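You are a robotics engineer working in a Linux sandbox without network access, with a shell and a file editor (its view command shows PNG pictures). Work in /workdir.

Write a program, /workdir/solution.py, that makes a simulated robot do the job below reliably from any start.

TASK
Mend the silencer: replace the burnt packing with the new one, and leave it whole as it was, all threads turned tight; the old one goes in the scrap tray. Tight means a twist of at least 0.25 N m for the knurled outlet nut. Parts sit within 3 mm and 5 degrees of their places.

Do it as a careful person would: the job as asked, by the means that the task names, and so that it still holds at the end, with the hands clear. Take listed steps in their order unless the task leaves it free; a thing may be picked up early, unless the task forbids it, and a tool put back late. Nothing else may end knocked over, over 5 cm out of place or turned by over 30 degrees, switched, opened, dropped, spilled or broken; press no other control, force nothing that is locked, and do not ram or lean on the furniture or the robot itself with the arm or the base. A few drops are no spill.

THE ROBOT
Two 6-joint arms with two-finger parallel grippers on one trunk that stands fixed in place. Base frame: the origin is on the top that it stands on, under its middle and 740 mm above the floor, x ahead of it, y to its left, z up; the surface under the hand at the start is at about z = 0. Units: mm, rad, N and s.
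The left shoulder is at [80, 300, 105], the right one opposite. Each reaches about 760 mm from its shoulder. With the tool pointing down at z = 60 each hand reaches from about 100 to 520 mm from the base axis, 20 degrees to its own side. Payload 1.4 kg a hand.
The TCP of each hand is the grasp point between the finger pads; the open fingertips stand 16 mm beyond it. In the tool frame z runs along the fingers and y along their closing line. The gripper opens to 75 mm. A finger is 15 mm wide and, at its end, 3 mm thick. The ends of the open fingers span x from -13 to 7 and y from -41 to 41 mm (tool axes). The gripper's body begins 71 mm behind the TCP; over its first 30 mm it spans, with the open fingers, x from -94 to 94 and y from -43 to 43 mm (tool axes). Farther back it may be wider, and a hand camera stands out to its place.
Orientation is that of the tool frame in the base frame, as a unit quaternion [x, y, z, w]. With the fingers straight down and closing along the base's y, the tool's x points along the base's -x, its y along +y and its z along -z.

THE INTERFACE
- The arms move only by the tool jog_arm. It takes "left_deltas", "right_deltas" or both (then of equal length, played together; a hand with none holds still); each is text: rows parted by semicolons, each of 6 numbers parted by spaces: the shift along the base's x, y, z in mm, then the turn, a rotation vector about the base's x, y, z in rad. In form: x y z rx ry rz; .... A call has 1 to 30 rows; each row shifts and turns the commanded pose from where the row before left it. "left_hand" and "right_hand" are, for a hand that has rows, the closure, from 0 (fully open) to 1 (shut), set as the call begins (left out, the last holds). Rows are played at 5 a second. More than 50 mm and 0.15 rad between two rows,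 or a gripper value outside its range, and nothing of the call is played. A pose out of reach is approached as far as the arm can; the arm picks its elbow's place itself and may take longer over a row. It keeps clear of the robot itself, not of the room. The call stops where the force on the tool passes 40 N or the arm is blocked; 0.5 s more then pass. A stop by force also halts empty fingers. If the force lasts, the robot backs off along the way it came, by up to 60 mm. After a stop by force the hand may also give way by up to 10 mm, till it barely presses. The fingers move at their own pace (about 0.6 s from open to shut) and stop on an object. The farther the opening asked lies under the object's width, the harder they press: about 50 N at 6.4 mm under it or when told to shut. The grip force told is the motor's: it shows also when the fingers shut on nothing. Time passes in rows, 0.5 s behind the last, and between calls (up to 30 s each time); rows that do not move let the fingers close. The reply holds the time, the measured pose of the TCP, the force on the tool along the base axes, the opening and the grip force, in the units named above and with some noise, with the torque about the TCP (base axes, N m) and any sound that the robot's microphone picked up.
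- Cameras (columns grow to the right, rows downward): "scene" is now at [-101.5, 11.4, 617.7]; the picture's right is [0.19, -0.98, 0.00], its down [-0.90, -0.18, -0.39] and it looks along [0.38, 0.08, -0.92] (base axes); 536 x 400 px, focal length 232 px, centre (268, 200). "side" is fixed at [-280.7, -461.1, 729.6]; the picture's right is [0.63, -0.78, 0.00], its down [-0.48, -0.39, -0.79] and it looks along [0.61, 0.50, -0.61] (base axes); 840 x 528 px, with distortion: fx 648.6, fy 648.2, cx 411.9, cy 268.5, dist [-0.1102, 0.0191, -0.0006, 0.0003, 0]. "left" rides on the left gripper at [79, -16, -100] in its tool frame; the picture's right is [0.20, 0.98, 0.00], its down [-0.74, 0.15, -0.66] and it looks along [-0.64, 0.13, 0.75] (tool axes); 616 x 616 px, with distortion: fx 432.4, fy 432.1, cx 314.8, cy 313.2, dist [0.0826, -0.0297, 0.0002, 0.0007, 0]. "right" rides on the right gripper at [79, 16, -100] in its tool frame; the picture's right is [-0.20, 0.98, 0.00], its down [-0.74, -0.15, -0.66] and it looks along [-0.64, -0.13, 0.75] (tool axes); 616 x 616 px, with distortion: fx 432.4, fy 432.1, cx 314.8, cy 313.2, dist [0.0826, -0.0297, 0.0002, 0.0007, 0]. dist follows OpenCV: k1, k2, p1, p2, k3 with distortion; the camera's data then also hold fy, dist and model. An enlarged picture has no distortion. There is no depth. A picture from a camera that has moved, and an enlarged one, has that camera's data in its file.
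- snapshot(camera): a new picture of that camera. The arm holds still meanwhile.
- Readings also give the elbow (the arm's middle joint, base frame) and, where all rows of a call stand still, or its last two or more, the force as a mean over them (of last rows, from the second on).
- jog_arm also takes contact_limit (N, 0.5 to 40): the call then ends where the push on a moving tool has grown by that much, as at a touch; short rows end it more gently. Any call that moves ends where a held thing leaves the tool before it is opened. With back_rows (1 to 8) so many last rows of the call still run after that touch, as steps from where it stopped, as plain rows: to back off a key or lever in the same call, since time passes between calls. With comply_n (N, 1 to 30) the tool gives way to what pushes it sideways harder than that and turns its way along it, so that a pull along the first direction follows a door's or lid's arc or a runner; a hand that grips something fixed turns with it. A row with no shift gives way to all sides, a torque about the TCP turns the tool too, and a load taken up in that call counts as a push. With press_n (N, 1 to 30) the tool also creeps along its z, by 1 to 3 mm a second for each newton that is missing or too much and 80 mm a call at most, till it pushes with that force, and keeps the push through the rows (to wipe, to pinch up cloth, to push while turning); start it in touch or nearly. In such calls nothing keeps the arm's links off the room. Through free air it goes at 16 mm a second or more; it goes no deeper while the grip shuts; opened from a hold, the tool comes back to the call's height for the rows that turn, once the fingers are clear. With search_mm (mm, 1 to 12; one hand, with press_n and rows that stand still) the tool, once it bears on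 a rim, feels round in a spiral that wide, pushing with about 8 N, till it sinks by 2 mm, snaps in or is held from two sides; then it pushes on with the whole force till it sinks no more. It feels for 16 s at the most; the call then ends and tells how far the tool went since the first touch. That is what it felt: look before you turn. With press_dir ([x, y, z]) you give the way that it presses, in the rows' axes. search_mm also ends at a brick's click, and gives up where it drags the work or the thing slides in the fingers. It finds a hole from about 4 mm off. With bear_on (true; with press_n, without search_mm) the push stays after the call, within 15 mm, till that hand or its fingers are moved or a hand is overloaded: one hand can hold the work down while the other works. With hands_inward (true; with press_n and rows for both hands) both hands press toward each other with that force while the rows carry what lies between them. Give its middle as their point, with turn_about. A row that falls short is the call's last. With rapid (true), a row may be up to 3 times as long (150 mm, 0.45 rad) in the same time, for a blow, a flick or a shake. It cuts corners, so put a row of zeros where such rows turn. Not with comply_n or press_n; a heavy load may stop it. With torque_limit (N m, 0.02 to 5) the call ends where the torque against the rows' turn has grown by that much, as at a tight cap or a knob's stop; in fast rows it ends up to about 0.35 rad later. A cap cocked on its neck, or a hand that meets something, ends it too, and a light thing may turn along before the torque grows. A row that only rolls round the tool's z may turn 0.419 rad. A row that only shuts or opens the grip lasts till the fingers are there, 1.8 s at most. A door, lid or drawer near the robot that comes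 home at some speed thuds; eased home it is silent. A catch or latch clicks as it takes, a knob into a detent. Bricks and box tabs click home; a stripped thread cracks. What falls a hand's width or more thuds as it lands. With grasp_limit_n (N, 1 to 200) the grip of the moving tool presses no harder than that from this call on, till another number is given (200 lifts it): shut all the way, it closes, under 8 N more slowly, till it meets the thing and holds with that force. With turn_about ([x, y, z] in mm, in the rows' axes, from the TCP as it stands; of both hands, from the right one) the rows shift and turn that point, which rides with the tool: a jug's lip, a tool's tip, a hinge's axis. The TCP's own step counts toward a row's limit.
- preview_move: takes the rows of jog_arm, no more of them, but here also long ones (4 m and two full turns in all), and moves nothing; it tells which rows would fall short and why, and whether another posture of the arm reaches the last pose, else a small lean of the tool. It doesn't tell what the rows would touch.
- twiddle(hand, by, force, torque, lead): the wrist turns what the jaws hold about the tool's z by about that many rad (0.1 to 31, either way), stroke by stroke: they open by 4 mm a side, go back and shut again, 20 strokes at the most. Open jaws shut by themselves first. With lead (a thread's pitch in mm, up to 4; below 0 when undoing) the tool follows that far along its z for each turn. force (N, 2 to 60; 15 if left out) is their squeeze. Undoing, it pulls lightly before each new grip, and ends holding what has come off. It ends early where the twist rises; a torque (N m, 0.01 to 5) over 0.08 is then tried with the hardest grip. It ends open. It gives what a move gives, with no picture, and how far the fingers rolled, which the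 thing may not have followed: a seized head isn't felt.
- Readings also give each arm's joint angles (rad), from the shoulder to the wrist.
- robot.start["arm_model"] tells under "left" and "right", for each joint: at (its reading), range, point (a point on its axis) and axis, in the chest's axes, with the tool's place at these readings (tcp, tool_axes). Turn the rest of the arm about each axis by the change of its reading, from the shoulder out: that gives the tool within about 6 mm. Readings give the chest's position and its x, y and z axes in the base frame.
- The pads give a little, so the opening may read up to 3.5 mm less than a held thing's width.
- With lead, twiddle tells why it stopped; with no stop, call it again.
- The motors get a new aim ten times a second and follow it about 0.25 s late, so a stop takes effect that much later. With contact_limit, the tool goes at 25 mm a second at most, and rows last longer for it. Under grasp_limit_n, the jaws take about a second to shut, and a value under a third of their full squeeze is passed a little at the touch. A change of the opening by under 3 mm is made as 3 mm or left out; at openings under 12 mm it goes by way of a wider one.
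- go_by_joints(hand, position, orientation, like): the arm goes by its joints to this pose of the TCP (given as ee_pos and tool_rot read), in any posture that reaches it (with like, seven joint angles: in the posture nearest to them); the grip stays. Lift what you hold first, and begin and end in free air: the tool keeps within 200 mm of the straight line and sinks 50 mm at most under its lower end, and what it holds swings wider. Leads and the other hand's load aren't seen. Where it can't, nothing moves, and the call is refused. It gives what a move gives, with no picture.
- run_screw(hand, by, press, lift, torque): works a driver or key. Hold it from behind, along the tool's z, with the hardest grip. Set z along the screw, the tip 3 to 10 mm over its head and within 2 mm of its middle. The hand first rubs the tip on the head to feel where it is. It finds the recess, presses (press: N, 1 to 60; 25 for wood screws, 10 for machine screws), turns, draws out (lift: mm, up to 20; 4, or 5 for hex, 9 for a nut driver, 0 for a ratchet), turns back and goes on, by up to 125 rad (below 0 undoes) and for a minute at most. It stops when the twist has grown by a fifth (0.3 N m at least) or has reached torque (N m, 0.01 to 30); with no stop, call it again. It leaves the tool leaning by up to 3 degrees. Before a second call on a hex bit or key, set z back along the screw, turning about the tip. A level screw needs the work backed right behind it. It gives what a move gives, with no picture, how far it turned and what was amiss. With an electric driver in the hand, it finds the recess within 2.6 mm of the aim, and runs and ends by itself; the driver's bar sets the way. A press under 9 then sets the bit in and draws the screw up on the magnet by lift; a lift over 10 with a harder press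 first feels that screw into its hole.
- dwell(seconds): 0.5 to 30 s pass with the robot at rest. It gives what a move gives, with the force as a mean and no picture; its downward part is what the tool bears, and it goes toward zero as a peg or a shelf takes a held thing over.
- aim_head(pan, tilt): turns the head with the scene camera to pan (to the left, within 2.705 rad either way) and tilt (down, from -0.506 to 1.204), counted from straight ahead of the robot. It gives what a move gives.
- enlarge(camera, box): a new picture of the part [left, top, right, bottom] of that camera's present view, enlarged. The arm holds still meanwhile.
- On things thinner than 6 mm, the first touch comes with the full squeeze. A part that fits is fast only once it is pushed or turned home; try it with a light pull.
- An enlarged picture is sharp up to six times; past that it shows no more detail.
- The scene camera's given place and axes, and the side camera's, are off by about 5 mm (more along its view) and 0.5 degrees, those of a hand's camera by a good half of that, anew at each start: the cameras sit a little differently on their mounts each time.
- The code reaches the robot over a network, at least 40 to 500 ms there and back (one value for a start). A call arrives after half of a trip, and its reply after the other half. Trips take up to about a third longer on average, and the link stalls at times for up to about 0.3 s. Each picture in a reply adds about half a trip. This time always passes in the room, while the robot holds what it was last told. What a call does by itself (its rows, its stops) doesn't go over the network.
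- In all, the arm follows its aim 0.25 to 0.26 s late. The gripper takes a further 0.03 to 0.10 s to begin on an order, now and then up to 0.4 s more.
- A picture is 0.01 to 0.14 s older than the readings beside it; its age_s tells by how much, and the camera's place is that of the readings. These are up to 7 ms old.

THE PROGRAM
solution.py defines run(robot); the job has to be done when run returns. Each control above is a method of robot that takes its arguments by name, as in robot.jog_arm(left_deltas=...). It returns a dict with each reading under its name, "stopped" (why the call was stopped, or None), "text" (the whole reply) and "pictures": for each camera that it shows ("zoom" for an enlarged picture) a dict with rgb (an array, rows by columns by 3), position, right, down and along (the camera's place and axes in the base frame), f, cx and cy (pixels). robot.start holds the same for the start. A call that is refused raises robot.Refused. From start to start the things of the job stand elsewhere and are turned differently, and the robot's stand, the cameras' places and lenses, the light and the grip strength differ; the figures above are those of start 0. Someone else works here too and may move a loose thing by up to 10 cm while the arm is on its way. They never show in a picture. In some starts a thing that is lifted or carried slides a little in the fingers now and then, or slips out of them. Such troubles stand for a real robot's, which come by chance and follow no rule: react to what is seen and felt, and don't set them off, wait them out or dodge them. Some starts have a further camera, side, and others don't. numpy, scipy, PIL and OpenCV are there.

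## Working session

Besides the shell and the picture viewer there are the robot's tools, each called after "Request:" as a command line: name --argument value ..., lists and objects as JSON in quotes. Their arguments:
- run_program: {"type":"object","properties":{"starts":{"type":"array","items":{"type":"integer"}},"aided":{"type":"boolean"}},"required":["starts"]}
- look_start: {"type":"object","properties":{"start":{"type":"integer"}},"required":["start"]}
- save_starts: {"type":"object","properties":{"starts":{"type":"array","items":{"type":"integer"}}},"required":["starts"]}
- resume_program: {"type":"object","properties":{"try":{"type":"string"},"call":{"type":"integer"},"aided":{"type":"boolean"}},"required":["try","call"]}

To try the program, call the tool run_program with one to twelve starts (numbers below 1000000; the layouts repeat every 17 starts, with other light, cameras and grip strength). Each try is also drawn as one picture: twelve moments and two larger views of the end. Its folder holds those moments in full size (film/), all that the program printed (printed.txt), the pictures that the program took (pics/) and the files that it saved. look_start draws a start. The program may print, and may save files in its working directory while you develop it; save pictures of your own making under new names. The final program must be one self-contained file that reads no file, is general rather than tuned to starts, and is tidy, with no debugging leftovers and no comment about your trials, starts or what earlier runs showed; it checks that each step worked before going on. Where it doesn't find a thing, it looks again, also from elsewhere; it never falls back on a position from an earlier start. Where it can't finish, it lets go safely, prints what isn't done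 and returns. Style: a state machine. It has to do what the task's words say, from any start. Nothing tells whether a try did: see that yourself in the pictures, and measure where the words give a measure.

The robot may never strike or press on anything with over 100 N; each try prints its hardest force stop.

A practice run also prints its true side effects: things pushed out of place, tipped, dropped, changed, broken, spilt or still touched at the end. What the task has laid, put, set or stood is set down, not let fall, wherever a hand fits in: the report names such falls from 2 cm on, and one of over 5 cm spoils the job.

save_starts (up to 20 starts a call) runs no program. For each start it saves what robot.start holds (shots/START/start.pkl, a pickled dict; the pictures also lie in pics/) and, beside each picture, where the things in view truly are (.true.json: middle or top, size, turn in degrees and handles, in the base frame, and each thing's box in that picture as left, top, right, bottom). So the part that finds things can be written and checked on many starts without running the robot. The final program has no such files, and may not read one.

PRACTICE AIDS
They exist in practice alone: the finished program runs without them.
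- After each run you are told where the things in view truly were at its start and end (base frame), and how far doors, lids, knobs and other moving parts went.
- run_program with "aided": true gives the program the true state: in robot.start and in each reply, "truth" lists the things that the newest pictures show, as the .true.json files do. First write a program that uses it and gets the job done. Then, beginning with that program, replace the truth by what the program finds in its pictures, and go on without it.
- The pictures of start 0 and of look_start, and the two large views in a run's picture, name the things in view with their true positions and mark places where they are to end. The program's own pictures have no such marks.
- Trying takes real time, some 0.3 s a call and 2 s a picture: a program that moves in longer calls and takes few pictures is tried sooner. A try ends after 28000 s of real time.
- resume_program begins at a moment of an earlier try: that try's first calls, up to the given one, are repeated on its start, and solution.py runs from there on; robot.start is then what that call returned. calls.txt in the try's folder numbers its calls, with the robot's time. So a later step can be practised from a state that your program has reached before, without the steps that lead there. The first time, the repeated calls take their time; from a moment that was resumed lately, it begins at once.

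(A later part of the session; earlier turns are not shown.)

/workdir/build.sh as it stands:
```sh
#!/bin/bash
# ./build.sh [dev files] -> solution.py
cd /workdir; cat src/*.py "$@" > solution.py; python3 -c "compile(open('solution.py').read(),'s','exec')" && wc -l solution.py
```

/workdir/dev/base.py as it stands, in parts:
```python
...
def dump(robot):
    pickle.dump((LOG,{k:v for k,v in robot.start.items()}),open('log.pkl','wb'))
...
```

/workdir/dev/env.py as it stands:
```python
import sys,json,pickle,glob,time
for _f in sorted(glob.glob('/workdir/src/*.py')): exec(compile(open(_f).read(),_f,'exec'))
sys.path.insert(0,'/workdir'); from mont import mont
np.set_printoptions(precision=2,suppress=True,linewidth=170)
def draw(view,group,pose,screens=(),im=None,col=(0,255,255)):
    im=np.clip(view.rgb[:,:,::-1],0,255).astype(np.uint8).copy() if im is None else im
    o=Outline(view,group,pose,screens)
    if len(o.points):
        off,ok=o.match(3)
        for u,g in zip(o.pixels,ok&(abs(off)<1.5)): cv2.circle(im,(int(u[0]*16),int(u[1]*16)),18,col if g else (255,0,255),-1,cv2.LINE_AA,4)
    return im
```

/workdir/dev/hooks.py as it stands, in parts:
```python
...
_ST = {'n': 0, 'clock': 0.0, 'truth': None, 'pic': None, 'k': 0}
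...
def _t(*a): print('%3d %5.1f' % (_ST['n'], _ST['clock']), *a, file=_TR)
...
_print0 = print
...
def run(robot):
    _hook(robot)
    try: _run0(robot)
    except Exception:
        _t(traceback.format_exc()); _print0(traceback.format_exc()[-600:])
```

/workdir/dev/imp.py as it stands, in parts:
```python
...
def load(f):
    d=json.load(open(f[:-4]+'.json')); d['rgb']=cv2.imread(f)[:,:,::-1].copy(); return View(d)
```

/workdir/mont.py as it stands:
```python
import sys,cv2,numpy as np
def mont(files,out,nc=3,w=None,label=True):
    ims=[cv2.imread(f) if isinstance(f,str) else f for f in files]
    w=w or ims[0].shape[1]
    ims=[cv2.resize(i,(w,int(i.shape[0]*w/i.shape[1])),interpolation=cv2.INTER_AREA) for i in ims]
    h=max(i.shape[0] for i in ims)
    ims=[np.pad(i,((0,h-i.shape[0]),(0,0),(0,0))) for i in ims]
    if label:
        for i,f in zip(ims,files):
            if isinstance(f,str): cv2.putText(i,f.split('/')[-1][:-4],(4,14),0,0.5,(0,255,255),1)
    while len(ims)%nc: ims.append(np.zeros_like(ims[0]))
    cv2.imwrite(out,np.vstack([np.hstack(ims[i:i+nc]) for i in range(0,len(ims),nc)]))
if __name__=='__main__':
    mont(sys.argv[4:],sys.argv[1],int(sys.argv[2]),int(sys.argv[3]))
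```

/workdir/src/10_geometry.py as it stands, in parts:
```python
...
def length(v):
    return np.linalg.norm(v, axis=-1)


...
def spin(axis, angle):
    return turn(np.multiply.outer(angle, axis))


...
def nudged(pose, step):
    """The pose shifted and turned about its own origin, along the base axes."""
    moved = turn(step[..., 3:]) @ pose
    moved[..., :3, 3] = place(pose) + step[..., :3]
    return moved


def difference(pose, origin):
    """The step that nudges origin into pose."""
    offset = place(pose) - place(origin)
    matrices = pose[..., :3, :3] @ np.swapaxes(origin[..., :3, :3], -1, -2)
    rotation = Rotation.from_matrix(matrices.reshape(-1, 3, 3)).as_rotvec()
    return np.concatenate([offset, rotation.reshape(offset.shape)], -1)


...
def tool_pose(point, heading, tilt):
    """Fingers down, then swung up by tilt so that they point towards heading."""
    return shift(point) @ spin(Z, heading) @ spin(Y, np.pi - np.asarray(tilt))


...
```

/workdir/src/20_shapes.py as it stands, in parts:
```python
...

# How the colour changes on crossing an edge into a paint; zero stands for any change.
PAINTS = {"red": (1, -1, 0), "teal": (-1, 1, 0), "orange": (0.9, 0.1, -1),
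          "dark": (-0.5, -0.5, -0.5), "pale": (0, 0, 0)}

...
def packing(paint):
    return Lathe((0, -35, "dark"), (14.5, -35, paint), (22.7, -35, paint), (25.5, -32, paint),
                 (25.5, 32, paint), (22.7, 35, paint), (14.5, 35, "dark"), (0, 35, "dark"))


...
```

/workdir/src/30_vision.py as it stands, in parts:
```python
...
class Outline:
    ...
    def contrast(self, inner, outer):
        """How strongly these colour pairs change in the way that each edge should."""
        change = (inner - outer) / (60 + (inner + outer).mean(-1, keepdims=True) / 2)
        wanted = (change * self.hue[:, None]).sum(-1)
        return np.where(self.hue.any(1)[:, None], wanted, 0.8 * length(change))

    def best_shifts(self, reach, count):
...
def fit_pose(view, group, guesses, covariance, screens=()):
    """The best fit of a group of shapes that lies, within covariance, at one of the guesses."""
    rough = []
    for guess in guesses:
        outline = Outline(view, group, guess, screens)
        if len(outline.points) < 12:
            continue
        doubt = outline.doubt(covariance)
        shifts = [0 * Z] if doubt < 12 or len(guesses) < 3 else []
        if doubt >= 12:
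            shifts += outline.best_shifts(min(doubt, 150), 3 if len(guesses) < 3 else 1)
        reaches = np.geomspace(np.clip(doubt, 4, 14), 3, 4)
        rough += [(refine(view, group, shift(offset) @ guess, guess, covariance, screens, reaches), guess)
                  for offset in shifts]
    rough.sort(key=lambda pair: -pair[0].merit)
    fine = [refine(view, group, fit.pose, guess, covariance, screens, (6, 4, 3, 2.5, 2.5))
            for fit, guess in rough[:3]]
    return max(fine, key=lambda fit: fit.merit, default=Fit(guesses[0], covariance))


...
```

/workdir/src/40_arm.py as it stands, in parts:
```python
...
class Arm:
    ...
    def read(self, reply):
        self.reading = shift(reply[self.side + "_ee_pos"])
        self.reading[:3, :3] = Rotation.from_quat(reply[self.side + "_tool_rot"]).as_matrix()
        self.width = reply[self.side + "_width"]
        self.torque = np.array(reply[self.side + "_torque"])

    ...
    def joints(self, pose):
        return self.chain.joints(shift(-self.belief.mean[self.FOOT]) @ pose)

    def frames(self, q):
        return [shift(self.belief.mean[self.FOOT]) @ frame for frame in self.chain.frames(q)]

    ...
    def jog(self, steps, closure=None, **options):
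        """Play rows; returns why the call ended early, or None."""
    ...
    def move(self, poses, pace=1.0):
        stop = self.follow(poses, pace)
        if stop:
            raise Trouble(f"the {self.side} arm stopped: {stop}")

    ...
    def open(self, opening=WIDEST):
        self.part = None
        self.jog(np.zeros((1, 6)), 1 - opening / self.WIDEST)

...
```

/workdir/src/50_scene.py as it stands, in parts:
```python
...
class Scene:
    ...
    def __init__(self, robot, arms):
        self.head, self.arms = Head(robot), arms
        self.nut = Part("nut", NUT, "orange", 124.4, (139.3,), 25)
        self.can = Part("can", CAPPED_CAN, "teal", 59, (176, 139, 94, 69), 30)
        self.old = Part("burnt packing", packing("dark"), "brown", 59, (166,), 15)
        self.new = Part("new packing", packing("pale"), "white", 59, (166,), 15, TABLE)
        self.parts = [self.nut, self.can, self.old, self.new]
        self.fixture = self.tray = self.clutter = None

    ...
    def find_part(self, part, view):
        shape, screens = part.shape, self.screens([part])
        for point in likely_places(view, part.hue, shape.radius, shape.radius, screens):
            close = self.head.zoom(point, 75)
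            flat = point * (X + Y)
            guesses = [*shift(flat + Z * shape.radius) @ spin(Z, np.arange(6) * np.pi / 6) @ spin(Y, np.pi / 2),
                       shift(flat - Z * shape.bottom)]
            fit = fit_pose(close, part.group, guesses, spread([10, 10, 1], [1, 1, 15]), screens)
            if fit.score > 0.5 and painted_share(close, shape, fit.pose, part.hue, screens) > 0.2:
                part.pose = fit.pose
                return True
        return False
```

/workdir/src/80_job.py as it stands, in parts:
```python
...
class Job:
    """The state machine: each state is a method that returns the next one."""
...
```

Request:
run_program --starts '[2,4]' --aided true

```text
start 2: the program ran to its end; ended at 18 s after 11 calls; force stops 0; side effects: none; picture: runs/011_start2/film.png
truly, at the start (base frame, mm): new packing middle [258.0, -215.0, 25.0], turned -13.0 degrees; silencer can middle [290.0, -50.0, 59.0], turned -90.0 degrees; silencer end cap middle [290.0, -50.0, 106.0], turned -90.0 degrees; knurled outlet nut middle [290.0, -50.0, 124.0], turned -90.0 degrees; scrap tray top [300.0, 210.0, 4.0], turned -90.0 degrees; scrap tray middle [300.0, 210.0, 18.0], turned -90.0 degrees; leaflet middle [612.0, 174.0, 133.0], turned -107.0 degrees; spray can middle [710.0, 550.0, 105.0], turned -114.0 degrees
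truly, at the end (base frame, mm): new packing middle [258.0, -215.0, 25.0], turned -13.0 degrees; silencer can middle [290.0, -50.0, 59.0], turned -90.0 degrees; silencer end cap middle [290.0, -50.0, 106.0], turned -90.0 degrees; knurled outlet nut middle [290.0, -50.0, 124.0], turned -90.0 degrees; scrap tray top [300.0, 210.0, 4.0], turned -90.0 degrees; scrap tray middle [300.0, 210.0, 18.0], turned -90.0 degrees
Traceback (most recent call last):
  File "solution.py", line 1489, in run
    try: _run0(robot)
         ~~~~~^^^^^^^
  File "solution.py", line 1429, in run
    Job(robot).run()
    ~~~~~~~~~~~~~~^^
  File "solution.py", line 1343, in run
    state = state()
  File "solution.py", line 1352, in survey
    raise Trouble("not found")
<run_path>.Trouble: not found

start 4: the program ran to its end; ended at 233 s after 103 calls; force stops 0; side effects: silencer nut is still touched; picture: runs/011_start4/film.png
truly, at the start (base frame, mm): new packing middle [98.0, -140.0, 25.0], turned -20.0 degrees; silencer can middle [290.0, -100.0, 59.0], turned -90.0 degrees; silencer end cap middle [290.0, -100.0, 106.0], turned -90.0 degrees; knurled outlet nut middle [290.0, -100.0, 124.0], turned -90.0 degrees; scrap tray top [300.0, 160.0, 4.0], turned -90.0 degrees; scrap tray middle [300.0, 160.0, 18.0], turned -90.0 degrees; leaflet middle [565.0, 17.0, 133.0], turned -72.0 degrees; spray can middle [710.0, 500.0, 105.0], turned -114.0 degrees
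truly, at the end (base frame, mm): new packing middle [98.0, -140.0, 25.0], turned -20.0 degrees; silencer can middle [290.0, -100.0, 59.0], turned -90.0 degrees; silencer end cap middle [290.0, -100.0, 106.0], turned -90.0 degrees; knurled outlet nut middle [289.0, -100.0, 149.0], turned -15.0 degrees; scrap tray top [300.0, 160.0, 4.0], turned -90.0 degrees; leaflet middle [565.0, 17.0, 133.0], turned -72.0 degrees; scrap tray middle [300.0, 160.0, 18.0], turned -90.0 degrees
 hands.put(arm, next(self.planner.parking(arm, nut)))
    ~~~~~~~~~^^^^^^^^^^^^^^^^^^^^^^^^^^^^^^^^^^^^^^^^^^^
  File "solution.py", line 1305, in put
    self.travel(arm, shift(Z * berth.lift) @ tools[0, merit.argmax()])
    ~~~~~~~~~~~^^^^^^^^^^^^^^^^^^^^^^^^^^^^^^^^^^^^^^^^^^^^^^^^^^^^^^^
  File "solution.py", line 1185, in travel
    arm.move(self.planner.route(arm, goal), 0.6 if arm.part else 1.0)
             ~~~~~~~~~~~~~~~~~~^^^^^^^^^^^
  File "solution.py", line 1162, in route
    raise Trouble(f"no clear way for the {arm.side} arm")
<run_path>.Trouble: no clear way for the right arm
```

```bash
cd /workdir && cat runs/011_start2/trace.txt | head -20 | cut -c1-200; sed -n '1,42p' runs/011_start4/trace.txt | cut -c1-230; echo ...; tail -42 runs/011_start4/trace.txt | head -26 | cut -c1-230; python3 mont.py view/a.png 5 380 runs/011_start2/o*.jpg $(ls runs/011_start4/o*.jpg | sed -n '5,8p;19,24p')
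```

```text
  0   0.0    fit Gri learn_mount<__init__<__init__ s0.96 n90 at [ 1.6 -0.6 -1. ] tilt 0.2 d [ 1.6 -0.6 -1.  -0.2  0.   0.1] 
  0   0.0    fit Gri learn_mount<__init__<__init__ s0.97 n90 at [-0.6  2.7 -1.1] tilt 0.2 d [-0.6  2.7 -1.1  0.1 -0.1 -0.1] 
  0   0.0 == survey
  1   3.5 l travel<rest<survey n13 d [-218.3  190.3  127.8]   p [179.2 486.2 229.9] lag [-0.5 -1.   0.1  0.1 -0.2  0.2] F [0.9 0.4 1.2] Tz 0.00 w 75.0 
  2   6.9 r travel<rest<survey n13 d [-218.6 -190.1  113. ]   p [ 179.3 -485.5  229.5] lag [-0.6  0.5  0.5  0.  -0.1 -0.2] F [ 0.5 -0.2  0.8] Tz -0.02 w 75.0 
  5   8.2    fit Fix find_fixture<survey<run s0.87 n328 at [287.9 -54.   14.2] tilt 0.1 d  
  5   8.2    fit Fix find_fixture<survey<run s0.87 n328 at [288.  -54.   14.2] tilt 0.1 d [-6.   0.9 14.2  0.   0.1  0. ] 
  6   8.2    fit Tra find_tray<survey<run s0.72 n64 at [304.7 205.4  -0. ] tilt 0.0 d  
  7   8.2    fit new find_part<survey<run s0.49 n78 at [ 258.8 -220.4   25.4] tilt 90.1 d  new[258, -215, 25]/90
  8   8.2    fit new find_part<survey<run s0.29 n78 at [-28.8 110.9  25.5] tilt 90.0 d  new[258, -215, 25]/90
  9   8.2    fit new find_part<survey<run s0.22 n106 at [-28.8 267.4  25.5] tilt 90.0 d  new[258, -215, 25]/90
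 10   8.2    fit new find_part<survey<run s0.32 n114 at [646.4  -2.   25.9] tilt 90.2 d  new[258, -215, 25]/90
 11   8.2    fit new find_part<survey<run s0.47 n78 at [ 699.6 -621.9   25.2] tilt 90.0 d  new[258, -215, 25]/90
 11   8.2 Traceback (most recent call last):
  File "solution.py", line 1489, in run
    try: _run0(robot)
         ~~~~~^^^^^^^
  File "solution.py", line 1429, in run
    Job(robot).run()
    ~~~~~~~~~~~~~~^^
  0   0.0    fit Gri learn_mount<__init__<__init__ s0.93 n90 at [-0.3  0.8 -0.3] tilt 0.3 d [-0.3  0.8 -0.3 -0.3  0.   0.1] 
  0   0.0    fit Gri learn_mount<__init__<__init__ s0.94 n90 at [-0.4  0.2  1.7] tilt 0.2 d [-0.4  0.2  1.7  0.1  0.1 -0.1] 
  0   0.0 == survey
  1   3.5 l travel<rest<survey n13 d [-218.2  190.2  119.5]   p [180.  485.2 229.1] lag [-1.  -0.1  0.9  0.4 -0.1  0.1] F [-0.5  0.8  0.5] Tz 0.00 w 75.0 
  2   6.8 r travel<rest<survey n13 d [-218.4 -189.7  113.1]   p [ 179.2 -485.3  229.6] lag [-0.2  0.2  0.4 -0.2 -0.2  0.1] F [1.5 0.3 2. ] Tz 0.00 w 75.0 
  5   8.0    fit Fix find_fixture<survey<run s0.89 n327 at [ 289.1 -101.8   -3.3] tilt 0.2 d  
  5   8.0    fit Fix find_fixture<survey<run s0.89 n327 at [ 289.1 -101.8   -3.3] tilt 0.2 d [ 1.4 -0.4 -3.3 -0.1  0.2  0. ] 
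  6   8.0    fit Tra find_tray<survey<run s0.75 n64 at [299.  158.7  -0.1] tilt 0.0 d  
  7   8.0    fit new find_part<survey<run s0.90 n78 at [  95.6 -141.8   25. ] tilt 90.1 d  new[98, -140, 25]/90
  7   8.0 == choose
  7   8.0 == unscrew_nut
  8  15.0 r open<reach_for<unscrew_nut n1 d [0. 0. 0.] c0.22  p [ 179.  -485.5  229.5] lag [-0.   0.4  0.5 -0.2 -0.2  0.2] F [ 0.5 -1.1 -0.6] Tz 0.03 w 59.1 
  9  19.6 r travel<reach_for<unscrew_nut n20 d [105.5 383.5 -55.3]   p [ 283.9 -104.7  173.5] lag [ 0.6  0.6 -0.7 -0.2  0.1  0.3] F [-0.2  0.6  0.8] Tz 0.00 w 59.1 
 10  19.6    fit Fix look<sight<reach_for s0.81 n139 at [282.8 -90.4  -5.6] tilt 2.2 d [-4.9 11.  -5.6  1.4  1.7  1.3] 
 10  19.6    fit nut sight<reach_for<unscrew_nut s0.68 n80 at [ 288.3 -101.8  124.1] tilt 0.1 d [ 0.6 -0.4 -0.3  0.  -0.1  0. ] nut[290, -100, 124]/0
 11  21.5 r reach_for<unscrew_nut<run n2 d [  1.3   6.8 -13.7]   p [ 285.2 -104.8  164.5] lag [ 0.4  0.7 -0.   0.4 -0.1  0.2] F [-2.6 -2.7 -3. ] Tz -0.03 w 59.1 
 12  21.5    fit Fix look<sight<reach_for s0.80 n171 at [ 287.7 -101.6    0.1] tilt 0.2 d [ 0.  -0.2  0.1  0.1  0.1 -0. ] 
 12  21.5    fit nut sight<reach_for<unscrew_nut s0.66 n80 at [ 288.2 -101.5  123.9] tilt 0.2 d [-0.   0.3 -0.2  0.  -0.1 -0. ] nut[290, -100, 124]/0
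 13  22.9 r reach_for<unscrew_nut<run n2 d [  1.4   1.  -18. ]   p [ 286.7 -102.5  145. ] lag [ 0.  -0.3  1.3  0.3 -0.2  0.2] F [3.9 3.  1.7] Tz 0.03 w 59.1 
 14  23.8 r settle<reach_for<unscrew_nut n1 d [ 0.  -0.3  1.3]   p [ 286.8 -103.6  145.8] lag [-0.2  0.5  1.8  0.4 -0.1  0.1] F [2.3 2.5 0.9] Tz 0.00 w 59.1 
 15  23.8    fit Fix look<sight<reach_for s0.74 n183 at [ 287.8 -101.5    0.1] tilt 0.2 d [ 0.1 -0.1  0.1  0.2  0.  -0.1] 
 15  23.8    fit nut sight<reach_for<unscrew_nut s0.70 n80 at [ 288.  -101.8  124.4] tilt 0.4 d [-0.2 -0.3  0.5  0.  -0.2  0. ] nut[290, -100, 124]/0
 16  25.2 r reach_for<unscrew_nut<run n2 d [  0.7   0.2 -11.4]   p [ 287.2 -102.8  135.7] lag [ 0.1  0.1  0.4  0.5 -0.3  0.1] F [1.  1.1 0.6] Tz -0.02 w 59.1 
 17  26.1 r settle<reach_for<unscrew_nut n1 d [ 0.   0.5 -0.9]   p [ 287.  -102.5  134.9] lag [ 0.3  0.3  0.4  0.3  0.2 -0.1] F [2.4 2.4 1.3] Tz -0.03 w 59.1 
 18  29.6 r unscrew_nut<run<run n14 d [-0.4  1.4  1.2]   p [ 286.6 -100.1  133.8] lag [ 0.4 -0.7  1.4 -0.1 -0.3 -0.2] F [-0.4 -0.2  0. ] Tz 0.02 w 59.1 
 19  30.4 r settle<unscrew_nut<run n1 d [ 0.3 -0.8  0.9]   p [ 286.6 -102.2  134.4] lag [ 0.7  0.6  1.8 -0.1 -0.2 -0. ] F [-3.4 -1.8 -3. ] Tz -0.04 w 59.1 
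 20  31.3 r settle<unscrew_nut<run n1 d [0.3 1.3 0.4]   p [ 287.  -100.5  136. ] lag [ 0.6  0.2  0.6 -0.1  0.1  0.1] F [-3.8 -4.1 -3.1] Tz -0.01 w 59.1 
 21  33.5 r shut<close_on<unscrew_nut n2 d [0. 0. 0.] c1.00 {'grasp_limit_n': 25} p [ 286.5 -102.5  135.8] lag [ 1.1  2.2  0.8  0.2 -0.2  0.1] F [-0.7 -0.5 -0.3] Tz -0.06 w 40.0 
 22  39.8 r unscrew_nut<run<run n28 d [ 0.6 -0.7 -1.6]   p [287.3 -99.7 137. ] lag [ 1.5 -2.   0.1 -0.4 -0.2  0.8] F [0.  1.2 0.9] Tz -0.02 w 38.9 
 23  41.0 r unscrew_nut<run<run n3 d [-0. -0.  8.]   p [ 287.6 -100.8  137.3] lag [ 1.2 -0.8  7.8  0.1 -0.9  0.6] F [-5.9 -3.6 -9. ] Tz -0.10 w 38.9 
 24  42.1 r unscrew_nut<run<run n2 d [ 0.  0. -8.]   p [ 288.  -100.6  137. ] lag [ 0.8 -1.1  0.1 -0.2 -0.5  0.7] F [2.1 4.  4.8] Tz -0.01 w 38.9 
 25  43.1 r open<unscrew_nut<run n1 d [0. 0. 0.] c0.22  p [ 287.7 -100.9  136.8] lag [ 1.1 -0.8  0.3 -0.4 -0.3  0.4] F [1.1 0.2 1.8] Tz -0.07 w 58.9 
 26  43.1    fit Fix look<sight<unscrew_nut s0.75 n158 at [ 288.2 -101.     0.2] tilt 0.2 d [ 0.5  0.4  0.2 -0.1 -0.2  0. ] 
 26  43.1    fit nut sight<unscrew_nut<run s0.69 n80 at [ 287.6 -101.4  125.1] tilt 0.5 d [-0.4  0.3  0.2  0.  -0.  -0. ] nut[290, -100, 125]/0
 27  49.9 r unscrew_nut<run<run n28 d [-0.7  0.7  2.5]   p [286.3 -99.4 135.9] lag [ 1.4 -1.   1.5  0.1 -0.2 -0.6] F [-3.7 -3.4 -3.5] Tz 0.08 w 58.9 
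 28  50.8 r settle<unscrew_nut<run n1 d [ 0.7 -1.6 -0.3]   p [ 287.7 -101.1  136.2] lag [ 0.6 -0.8  0.8  0.2 -0.1 -0.4] F [0.6 1.6 1.5] Tz 0.00 w 58.9 
 29  51.6 r settle<unscrew_nut<run n1 d [-0.8  0.1 -0.6]   p [ 287.2 -100.9  135.4] lag [ 0.3 -0.9  1.   0.3 -0.1 -0.3] F [1.5 0.3 0.4] Tz 0.04 w 58.9 
 30  53.7 r shut<close_on<unscrew_nut n2 d [0. 0. 0.] c1.00 {'grasp_limit_n': 25} p [ 286.2 -102.6  135.5] lag [ 1.3  0.8  1.   0.3 -0.1 -0. ] F [-0.4 -0.8 -0.7] Tz 0.00 w 39.8 
 31  60.0 r unscrew_nut<run<run n28 d [ 0.7 -0.3 -1.6]   p [ 287.8 -102.2  136.4] lag [ 0.8 -0.8  0.5 -0.2 -0.2  0.4] F [2.7 1.6 2.9] Tz -0.04 w 39.8 
 32  61.2 r unscrew_nut<run<run n3 d [-0. -0.  8.]   p [ 287.4 -102.7  136.9] lag [ 1.2 -0.4  8.1  0.3 -0.7  0.4] F [-2.3 -2.  -6.9] Tz -0.05 w 39.8 
 33  62.2 r unscrew_nut<run<run n2 d [ 0.  0. -8.]   p [ 288.  -102.3  136.5] lag [ 0.6 -0.7  0.4  0.1 -0.6  0.4] F [2.5 2.3 3. ] Tz -0.05 w 39.8 
 34  63.3 r open<unscrew_nut<run n1 d [0. 0. 0.] c0.22  p [ 287.3 -102.6  136.3] lag [ 1.3 -0.4  0.7  0.1 -0.6  0.2] F [1.4 1.4 1.9] Tz -0.01 w 58.9 
...
 87 207.3 r unscrew_nut<run<run n28 d [ 0.7  0.5 -1.6]   p [ 288.9 -104.5  140.4] lag [-0.3  1.5 -0.7  0.2  0.   0.6] F [ 0.7 -0.4  0.2] Tz -0.02 w 39.8 
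 88 208.6 r unscrew_nut<run<run n3 d [-0. -0.  8.]   p [ 288.7 -104.8  141.1] lag [-0.1  1.8  6.7  0.9 -0.6  0.6] F [-0.4 -1.2 -5.6] Tz -0.07 w 39.8 
 89 209.6 r unscrew_nut<run<run n2 d [ 0.  0. -8.]   p [ 288.9 -104.5  140.7] lag [-0.3  1.5 -0.9  0.4 -0.1  0.4] F [2.5 1.4 2.5] Tz -0.07 w 39.8 
 90 210.7 r open<unscrew_nut<run n1 d [0. 0. 0.] c0.22  p [ 288.7 -104.3  140. ] lag [-0.1  1.3 -0.3  0.3 -0.3  0.3] F [1.4 1.  0.4] Tz 0.00 w 58.9 
 91 210.7    fit Fix look<sight<unscrew_nut s0.84 n162 at [ 287.5 -101.1    0.1] tilt 0.0 d [-0.2  0.3  0.1 -0.  -0.   0. ] 
 91 210.7    fit nut sight<unscrew_nut<run s0.78 n80 at [ 287.4 -100.6  128.5] tilt 1.9 d [ 0.  -0.1  0.  -0.2  0.1 -0. ] nut[290, -100, 130]/0
 92 217.3 r unscrew_nut<run<run n28 d [-0.8 -0.4  2.2]   p [ 287.1 -100.9  139.9] lag [ 0.5 -0.8 -0.2  0.  -0.2 -0.6] F [0.8 1.4 1. ] Tz 0.03 w 58.9 
 93 218.2 r settle<unscrew_nut<run n1 d [-0.2 -0.  -1. ]   p [ 286.5 -101.1  138.9] lag [ 0.9 -0.6 -0.2  0.  -0.3 -0.5] F [-3.1 -2.  -2. ] Tz 0.02 w 58.9 
 94 220.2 r shut<close_on<unscrew_nut n2 d [0. 0. 0.] c1.00 {'grasp_limit_n': 25} p [ 286.6 -102.3  139.3] lag [ 0.8  0.6 -0.5  0.3 -0.2 -0.4] F [ 0.6 -0.7 -0.2] Tz 0.00 w 39.8 
 95 226.6 r unscrew_nut<run<run n28 d [ 0.7  0.5 -1.6]   p [ 289.1 -104.3  140.4] lag [-0.7  1.2 -1.1  0.1 -0.   0.1] F [3.2 3.4 2.7] Tz -0.10 w 39.8 
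 96 227.8 r unscrew_nut<run<run n3 d [-0. -0.  8.]   p [ 288.3 -104.5  146.8] lag [ 0.1  1.5  0.5  0.2 -0.1  0. ] F [ 0.9 -0.5 -0.5] Tz 0.00 w 39.8 
 97 229.1 r lift_out<unscrew_nut<run n3 d [ 0.3 -2.4 12.2]   p [ 287.6 -106.4  158.9] lag [ 1.1  1.   0.7  0.2 -0.2 -0.2] F [-0.7 -0.6 -1.3] Tz 0.00 w 39.8 
 98 229.9 r settle<lift_out<unscrew_nut n1 d [0.6 1.8 0.9]   p [ 289.3 -104.8  160.6] lag [ 0.   1.3 -0.1  0.2 -0.2  0.1] F [-4.3 -3.3 -3.9] Tz 0.02 w 39.8 
 99 230.8 r settle<lift_out<unscrew_nut n1 d [-1.1  0.3 -0.8]   p [ 288.4 -103.9  160.6] lag [-0.1  0.7 -0.9  0.3 -0.1 -0.2] F [ 0.6  0.8 -1. ] Tz -0.02 w 39.8 
100 230.8    fit nut measure_grip<look<lift_out s0.81 n72 at [ 287.5 -101.6  151.3] tilt 0.9 d [ 0.1 -0.1  0.8  0.9  0.2  0. ] nut[289, -100, 151]/1
100 230.8    fit Fix look<lift_out<unscrew_nut s0.76 n151 at [ 287.9 -101.4   -0. ] tilt 0.0 d [ 0.2 -0.  -0.  -0.   0.   0. ] 
101 232.2 r lift_out<unscrew_nut<run n1 d [ 0.1  0.  -0. ]   p [ 288.4 -104.   160.6] lag [-0.1  0.8 -0.9  0.3 -0.1 -0.1] F [-0.1  0.8  0.5] Tz 0.00 w 39.8 
102 233.0 r settle<lift_out<unscrew_nut n1 d [-0.1 -0.6 -0.8]   p [ 287.9 -104.1  159.2] lag [ 0.3  0.3 -0.3  0.4 -0.1 -0.3] F [1.3 1.2 0.4] Tz 0.00 w 39.8 
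103 233.0    fit nut measure_grip<look<lift_out s0.81 n72 at [ 286.8 -102.2  150.1] tilt 0.3 d [-0.  -0.3  0.4 -0.5 -0.2 -0. ] nut[289, -100, 149]/1
103 233.0    fit Fix look<lift_out<unscrew_nut s0.81 n152 at [ 287.7 -101.4    0. ] tilt 0.0 d [ 0.  0.  0. -0.  0.  0.] 
103 233.0 Traceback (most recent call last):
  File "solution.py", line 1489, in run
    try: _run0(robot)
         ~~~~~^^^^^^^
  File "solution.py", line 1429, in run
    Job(robot).run()
```

View /workdir/view/a.png

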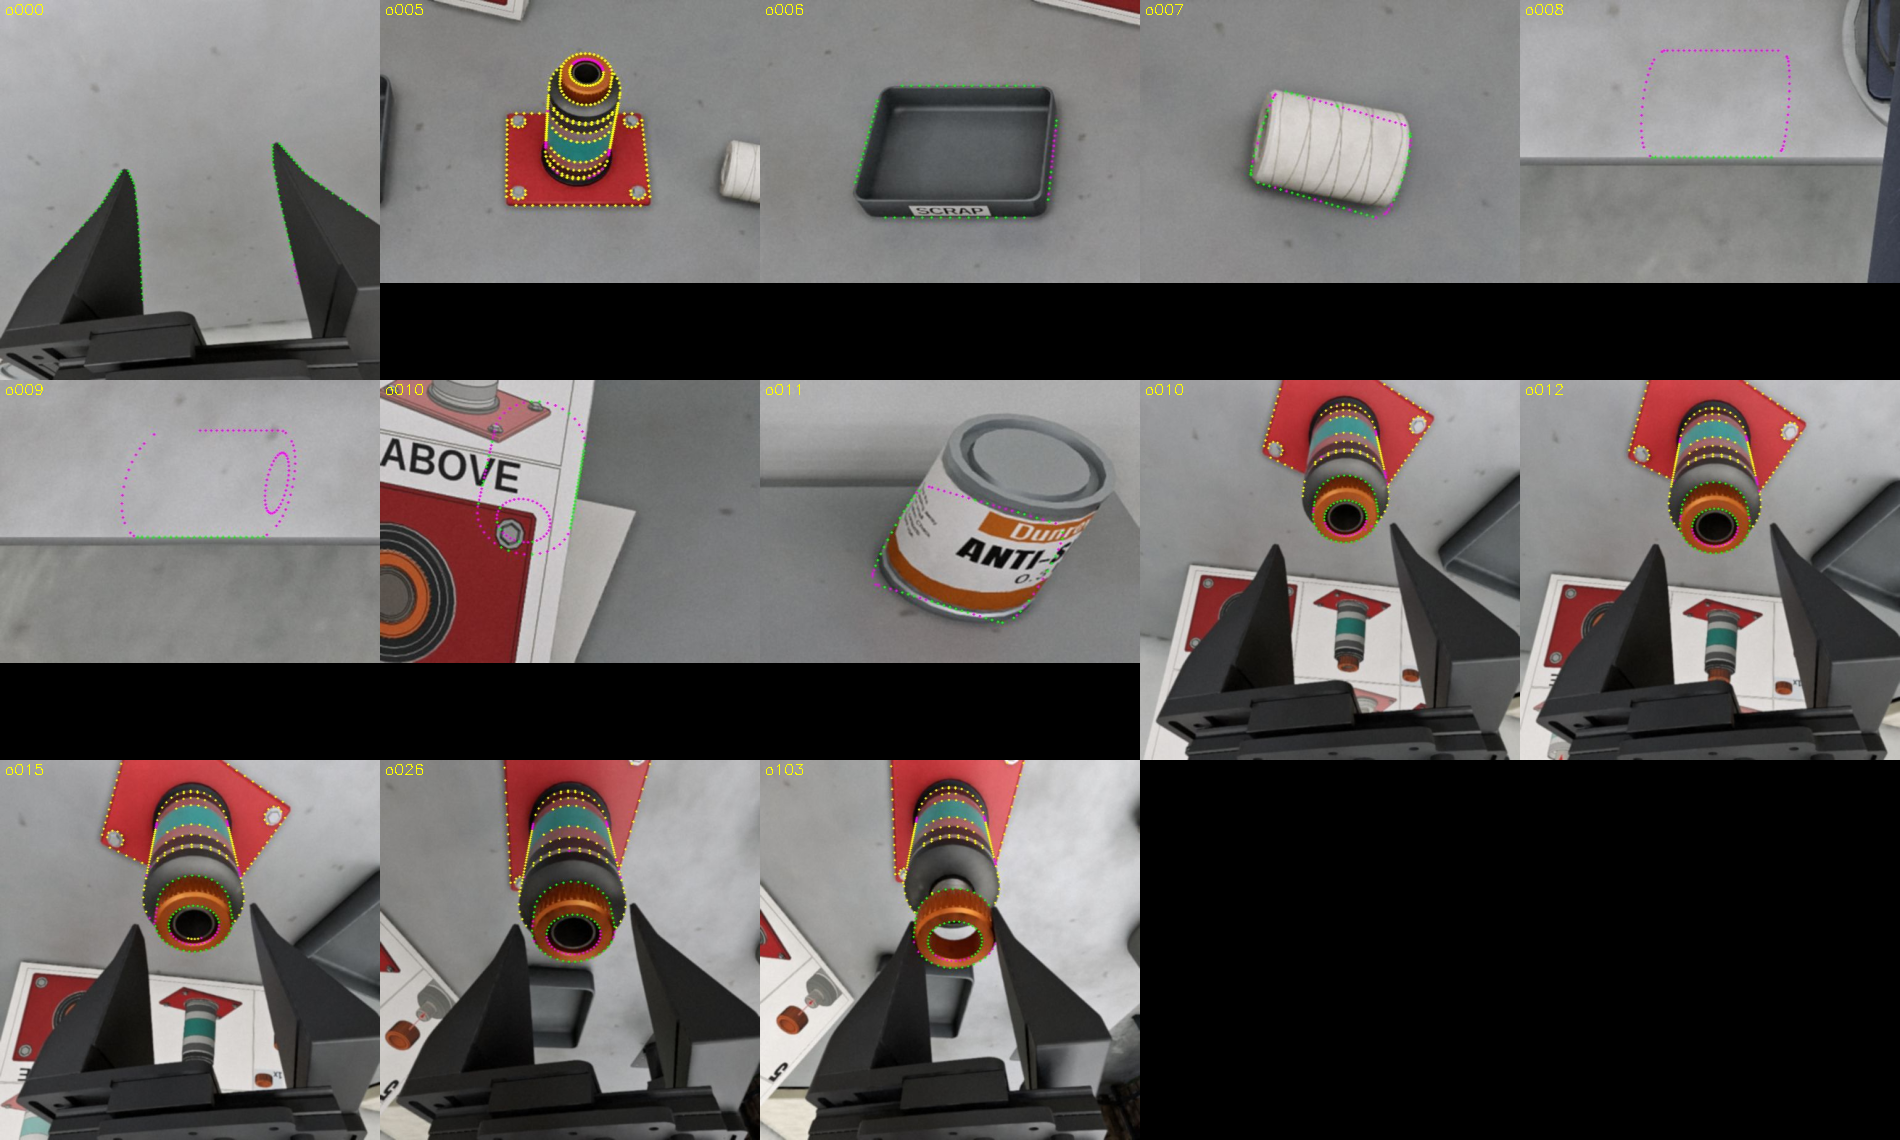

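```bash
cd /workdir && python3 - <<'E'
s=open('src/20_shapes.py').read()
s=s.replace('''# How the colour changes on crossing an edge into a paint; zero stands for any change.''','''# How the colour changes on crossing an edge into a paint; the shorter, the more any change will do.''')
s=s.replace('''"dark": (-0.5, -0.5, -0.5), "pale"''','''"dark": (-0.5, -0.5, -0.5), "white": (0.2, 0.2, 0.2), "pale"''')
open('src/20_shapes.py','w').write(s)
s=open('src/30_vision.py').read()
s=s.replace('''        wanted = (change * self.hue[:, None]).sum(-1)
        return np.where(self.hue.any(1)[:, None], wanted, 0.8 * length(change))
''','''        leeway = np.maximum(0.8 - length(self.hue), 0)
        return (change * self.hue[:, None]).sum(-1) + leeway[:, None] * length(change)
''')
s=s.replace("3 if len(guesses) < 3 else 1)","3 if len(guesses) < 3 else 2)")
open('src/30_vision.py','w').write(s)
s=open('src/50_scene.py').read()
s=s.replace('packing("pale")','packing("white")').replace("spin(Z, np.arange(6) * np.pi / 6) @ spin(Y","spin(Z, np.arange(9) * np.pi / 9) @ spin(Y")
open('src/50_scene.py','w').write(s)
s=open('dev/hooks.py').read()
s=s.replace('''        _t(traceback.format_exc()); _print0(traceback.format_exc()[-600:])
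''','''        _t(traceback.format_exc()); _print0(traceback.format_exc()[-150:]); _dump('crash')
_init0 = Job.__init__
def _init(self, robot):
    _init0(self, robot); _ST['job'] = self
Job.__init__ = _init
def _plain(o):
    if isinstance(o, dict): return {k: _plain(v) for k, v in o.items()}
    if isinstance(o, (list, tuple)): return type(o)(_plain(v) for v in o)
    return o
class _P(pickle.Pickler):
    def persistent_id(self, o):
        if o is _ST['job'].robot: return 'robot'
        if isinstance(o, type) and globals().get(o.__name__) is o: return 'g:' + o.__name__
        if isinstance(o, Lathe):
            for n in ('NUT', 'CAN', 'CAP', 'CAPPED_CAN'):
                if globals()[n] is o: return 'g:' + n
    def reducer_override(self, o):
        if not isinstance(o, type) and globals().get(type(o).__name__) is type(o) and hasattr(o, '__dict__'): return (object.__new__, (type(o),), o.__dict__)
        return NotImplemented
def _dump(tag):
    if 'job' in _ST:
        with open('job_%s.pkl' % tag, 'wb') as f: _P(f).dump(_ST['job'])
''')
open('dev/hooks.py','w').write(s)
open('dev/load.py','w').write('''
def _load(path, robot):
    import pickle
    class U(pickle.Unpickler):
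        def persistent_load(self, i): return robot if i == 'robot' else globals()[i[2:]]
    return U(open(path, 'rb')).load()
''')
open('dev/env.py','a').write("exec(open('/workdir/dev/load.py').read())\n")
E
cat > dev/x1.py <<'E'
def _run0(robot):
    J=Job(robot); a=J.scene.arms[1]; rng=np.random.default_rng(0)
    for name,base in (('down',tool_pose([290,-100,160],0.7,0.2)),('tilt',tool_pose([290,-100,200],0.7,0.8))):
        a.move(a.frames(np.linspace(a.joints(a.pose),a.joints(base),20))[-1])
        for n,size in ((1,1.5),(4,1.5),(10,1.5),(4,0.6),(6,8)):
            L=[];D=[]
            for k in range(7):
                tgt=nudged(base,np.r_[rng.normal(0,size,3),0,0,0]); st=difference(tgt,a.aim)
                w=np.diff(1-np.cos(np.linspace(0,np.pi,n+1)))/2
                a.jog(w[:,None]*st); L.append(difference(a.aim,a.reading)*_K)
                if k<2:
                    p=a.reading; a.jog(np.zeros((5,6))); D.append(difference(a.reading,p)[:3])
            L=np.array(L); _print0(name,n,size,'mean',L.mean(0),'sd',L.std(0),'creep',np.abs(D).max(0))
E
./build.sh dev/hooks.py dev/x1.py
```

```text
1525 solution.py
```

Request:
run_program --starts '[4,2]' --aided true

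```text
start 4: the program ran to its end; ended at 153 s after 92 calls; force stops 0; side effects: none; picture: runs/012_start4/film.png
truly, at the start (base frame, mm): new packing middle [98.0, -140.0, 25.0], turned -20.0 degrees; silencer can middle [290.0, -100.0, 59.0], turned -90.0 degrees; silencer end cap middle [290.0, -100.0, 106.0], turned -90.0 degrees; knurled outlet nut middle [290.0, -100.0, 124.0], turned -90.0 degrees; scrap tray top [300.0, 160.0, 4.0], turned -90.0 degrees; scrap tray middle [300.0, 160.0, 18.0], turned -90.0 degrees; leaflet middle [565.0, 17.0, 133.0], turned -72.0 degrees; spray can middle [710.0, 500.0, 105.0], turned -114.0 degrees
truly, at the end (base frame, mm): new packing middle [98.0, -140.0, 25.0], turned -20.0 degrees; silencer can middle [290.0, -100.0, 59.0], turned -90.0 degrees; silencer end cap middle [290.0, -100.0, 106.0], turned -90.0 degrees; knurled outlet nut middle [290.0, -100.0, 124.0], turned -90.0 degrees; scrap tray top [300.0, 160.0, 4.0], turned -90.0 degrees; scrap tray middle [300.0, 160.0, 18.0], turned -90.0 degrees; leaflet middle [565.0, 17.0, 133.0], turned -72.0 degrees; spray can middle [710.0, 500.0, 105.0], turned -114.0 degrees
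down 1 1.5 mean [ 0.1  0.3  0.   0.  -0.   0.1] sd [0.7 0.6 0.8 0.1 0.1 0.1] creep [0.1 0.2 0.1]
down 4 1.5 mean [ 0.1 -0.5  0.1  0.1  0.   0.1] sd [1.  0.2 0.7 0.1 0.1 0.1] creep [0.1 0.2 0.1]
down 10 1.5 mean [ 0.6 -0.1  0.1  0.1 -0.1  0.1] sd [0.6 0.3 0.9 0.1 0.1 0.1] creep [0. 0. 0.]
down 4 0.6 mean [-0.2 -0.1 -0.8  0.1 -0.1  0.1] sd [0.6 0.6 0.4 0.1 0.  0. ] creep [0.1 0.2 0.1]
down 6 8 mean [-0.4 -0.7  0.4  0.2 -0.1  0.1] sd [0.3 0.5 1.4 0.2 0.3 0.1] creep [0.  0.  0.1]
tilt 1 1.5 mean [-0.1 -0.5 -0.4  0.  -0.  -0. ] sd [0.7 0.5 0.8 0.1 0.1 0.1] creep [0.  0.  0.1]
tilt 4 1.5 mean [-0.5 -0.6 -0.5  0.   0.  -0. ] sd [0.8 0.6 1.  0.1 0.1 0.1] creep [0.  0.  0.1]
tilt 10 1.5 mean [-0.8 -0.3 -0.2  0.1  0.   0.1] sd [0.4 0.5 0.8 0.1 0.1 0.1] creep [0.1 0.1 0.1]
tilt 4 0.6 mean [-1.3 -0.7  0.2  0.   0.1  0.1] sd [0.3 0.2 0.3 0.1 0.  0.1] creep [0. 0. 0.]
tilt 6 8 mean [-1.1 -0.7  0.3  0.1 -0.1  0. ] sd [0.6 0.7 0.8 0.1 0.1 0.2] creep [0.  0.1 0.1]

start 2: the program ran to its end; ended at 165 s after 92 calls; force stops 0; side effects: none; picture: runs/012_start2/film.png
truly, at the start (base frame, mm): new packing middle [258.0, -215.0, 25.0], turned -13.0 degrees; silencer can middle [290.0, -50.0, 59.0], turned -90.0 degrees; silencer end cap middle [290.0, -50.0, 106.0], turned -90.0 degrees; knurled outlet nut middle [290.0, -50.0, 124.0], turned -90.0 degrees; scrap tray top [300.0, 210.0, 4.0], turned -90.0 degrees; scrap tray middle [300.0, 210.0, 18.0], turned -90.0 degrees; leaflet middle [612.0, 174.0, 133.0], turned -107.0 degrees; spray can middle [710.0, 550.0, 105.0], turned -114.0 degrees
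truly, at the end (base frame, mm): new packing middle [258.0, -215.0, 25.0], turned -13.0 degrees; silencer can middle [290.0, -50.0, 59.0], turned -90.0 degrees; silencer end cap middle [290.0, -50.0, 106.0], turned -90.0 degrees; knurled outlet nut middle [290.0, -50.0, 124.0], turned -90.0 degrees; scrap tray top [300.0, 210.0, 4.0], turned -90.0 degrees; scrap tray middle [300.0, 210.0, 18.0], turned -90.0 degrees; leaflet middle [612.0, 174.0, 133.0], turned -107.0 degrees; spray can middle [710.0, 550.0, 105.0], turned -114.0 degrees
down 1 1.5 mean [-0.2  0.3  0.  -0.1 -0.   0.1] sd [0.5 0.4 0.9 0.1 0.2 0.1] creep [0.1 0.  0. ]
down 4 1.5 mean [ 0.1  0.1  0.7  0.  -0.1  0. ] sd [0.8 0.3 0.8 0.1 0.2 0. ] creep [0. 0. 0.]
down 10 1.5 mean [ 0.2  0.4  0.2  0.1 -0.2  0. ] sd [0.6 0.5 0.9 0.1 0.1 0.1] creep [0.  0.  0.1]
down 4 0.6 mean [-0.2  0.4 -0.3 -0.  -0.1 -0. ] sd [0.4 0.5 0.7 0.1 0.1 0.1] creep [0. 0. 0.]
down 6 8 mean [-0.2 -0.3  0.2  0.  -0.2  0.1] sd [0.5 0.7 1.6 0.2 0.2 0.1] creep [0.1 0.  0.1]
tilt 1 1.5 mean [-0.4 -0.3 -0.1 -0.   0.1 -0.1] sd [0.8 0.7 0.6 0.1 0.1 0.1] creep [0.1 0.1 0.1]
tilt 4 1.5 mean [-0.6 -0.   0.3  0.   0.1 -0. ] sd [1.  0.7 0.7 0.1 0.1 0.1] creep [0.1 0.1 0.1]
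tilt 10 1.5 mean [-1.4 -0.1 -0.3 -0.   0.2  0. ] sd [0.4 0.5 1.  0.1 0.1 0.1] creep [0.  0.  0.1]
tilt 4 0.6 mean [-1.8 -0.1  0.6  0.   0.2  0.1] sd [0.5 0.2 0.5 0.  0.1 0.1] creep [0.  0.1 0. ]
tilt 6 8 mean [-1.3 -0.   1.2  0.1 -0.  -0. ] sd [0.7 0.7 0.7 0.1 0.  0.2] creep [0. 0. 0.]
```

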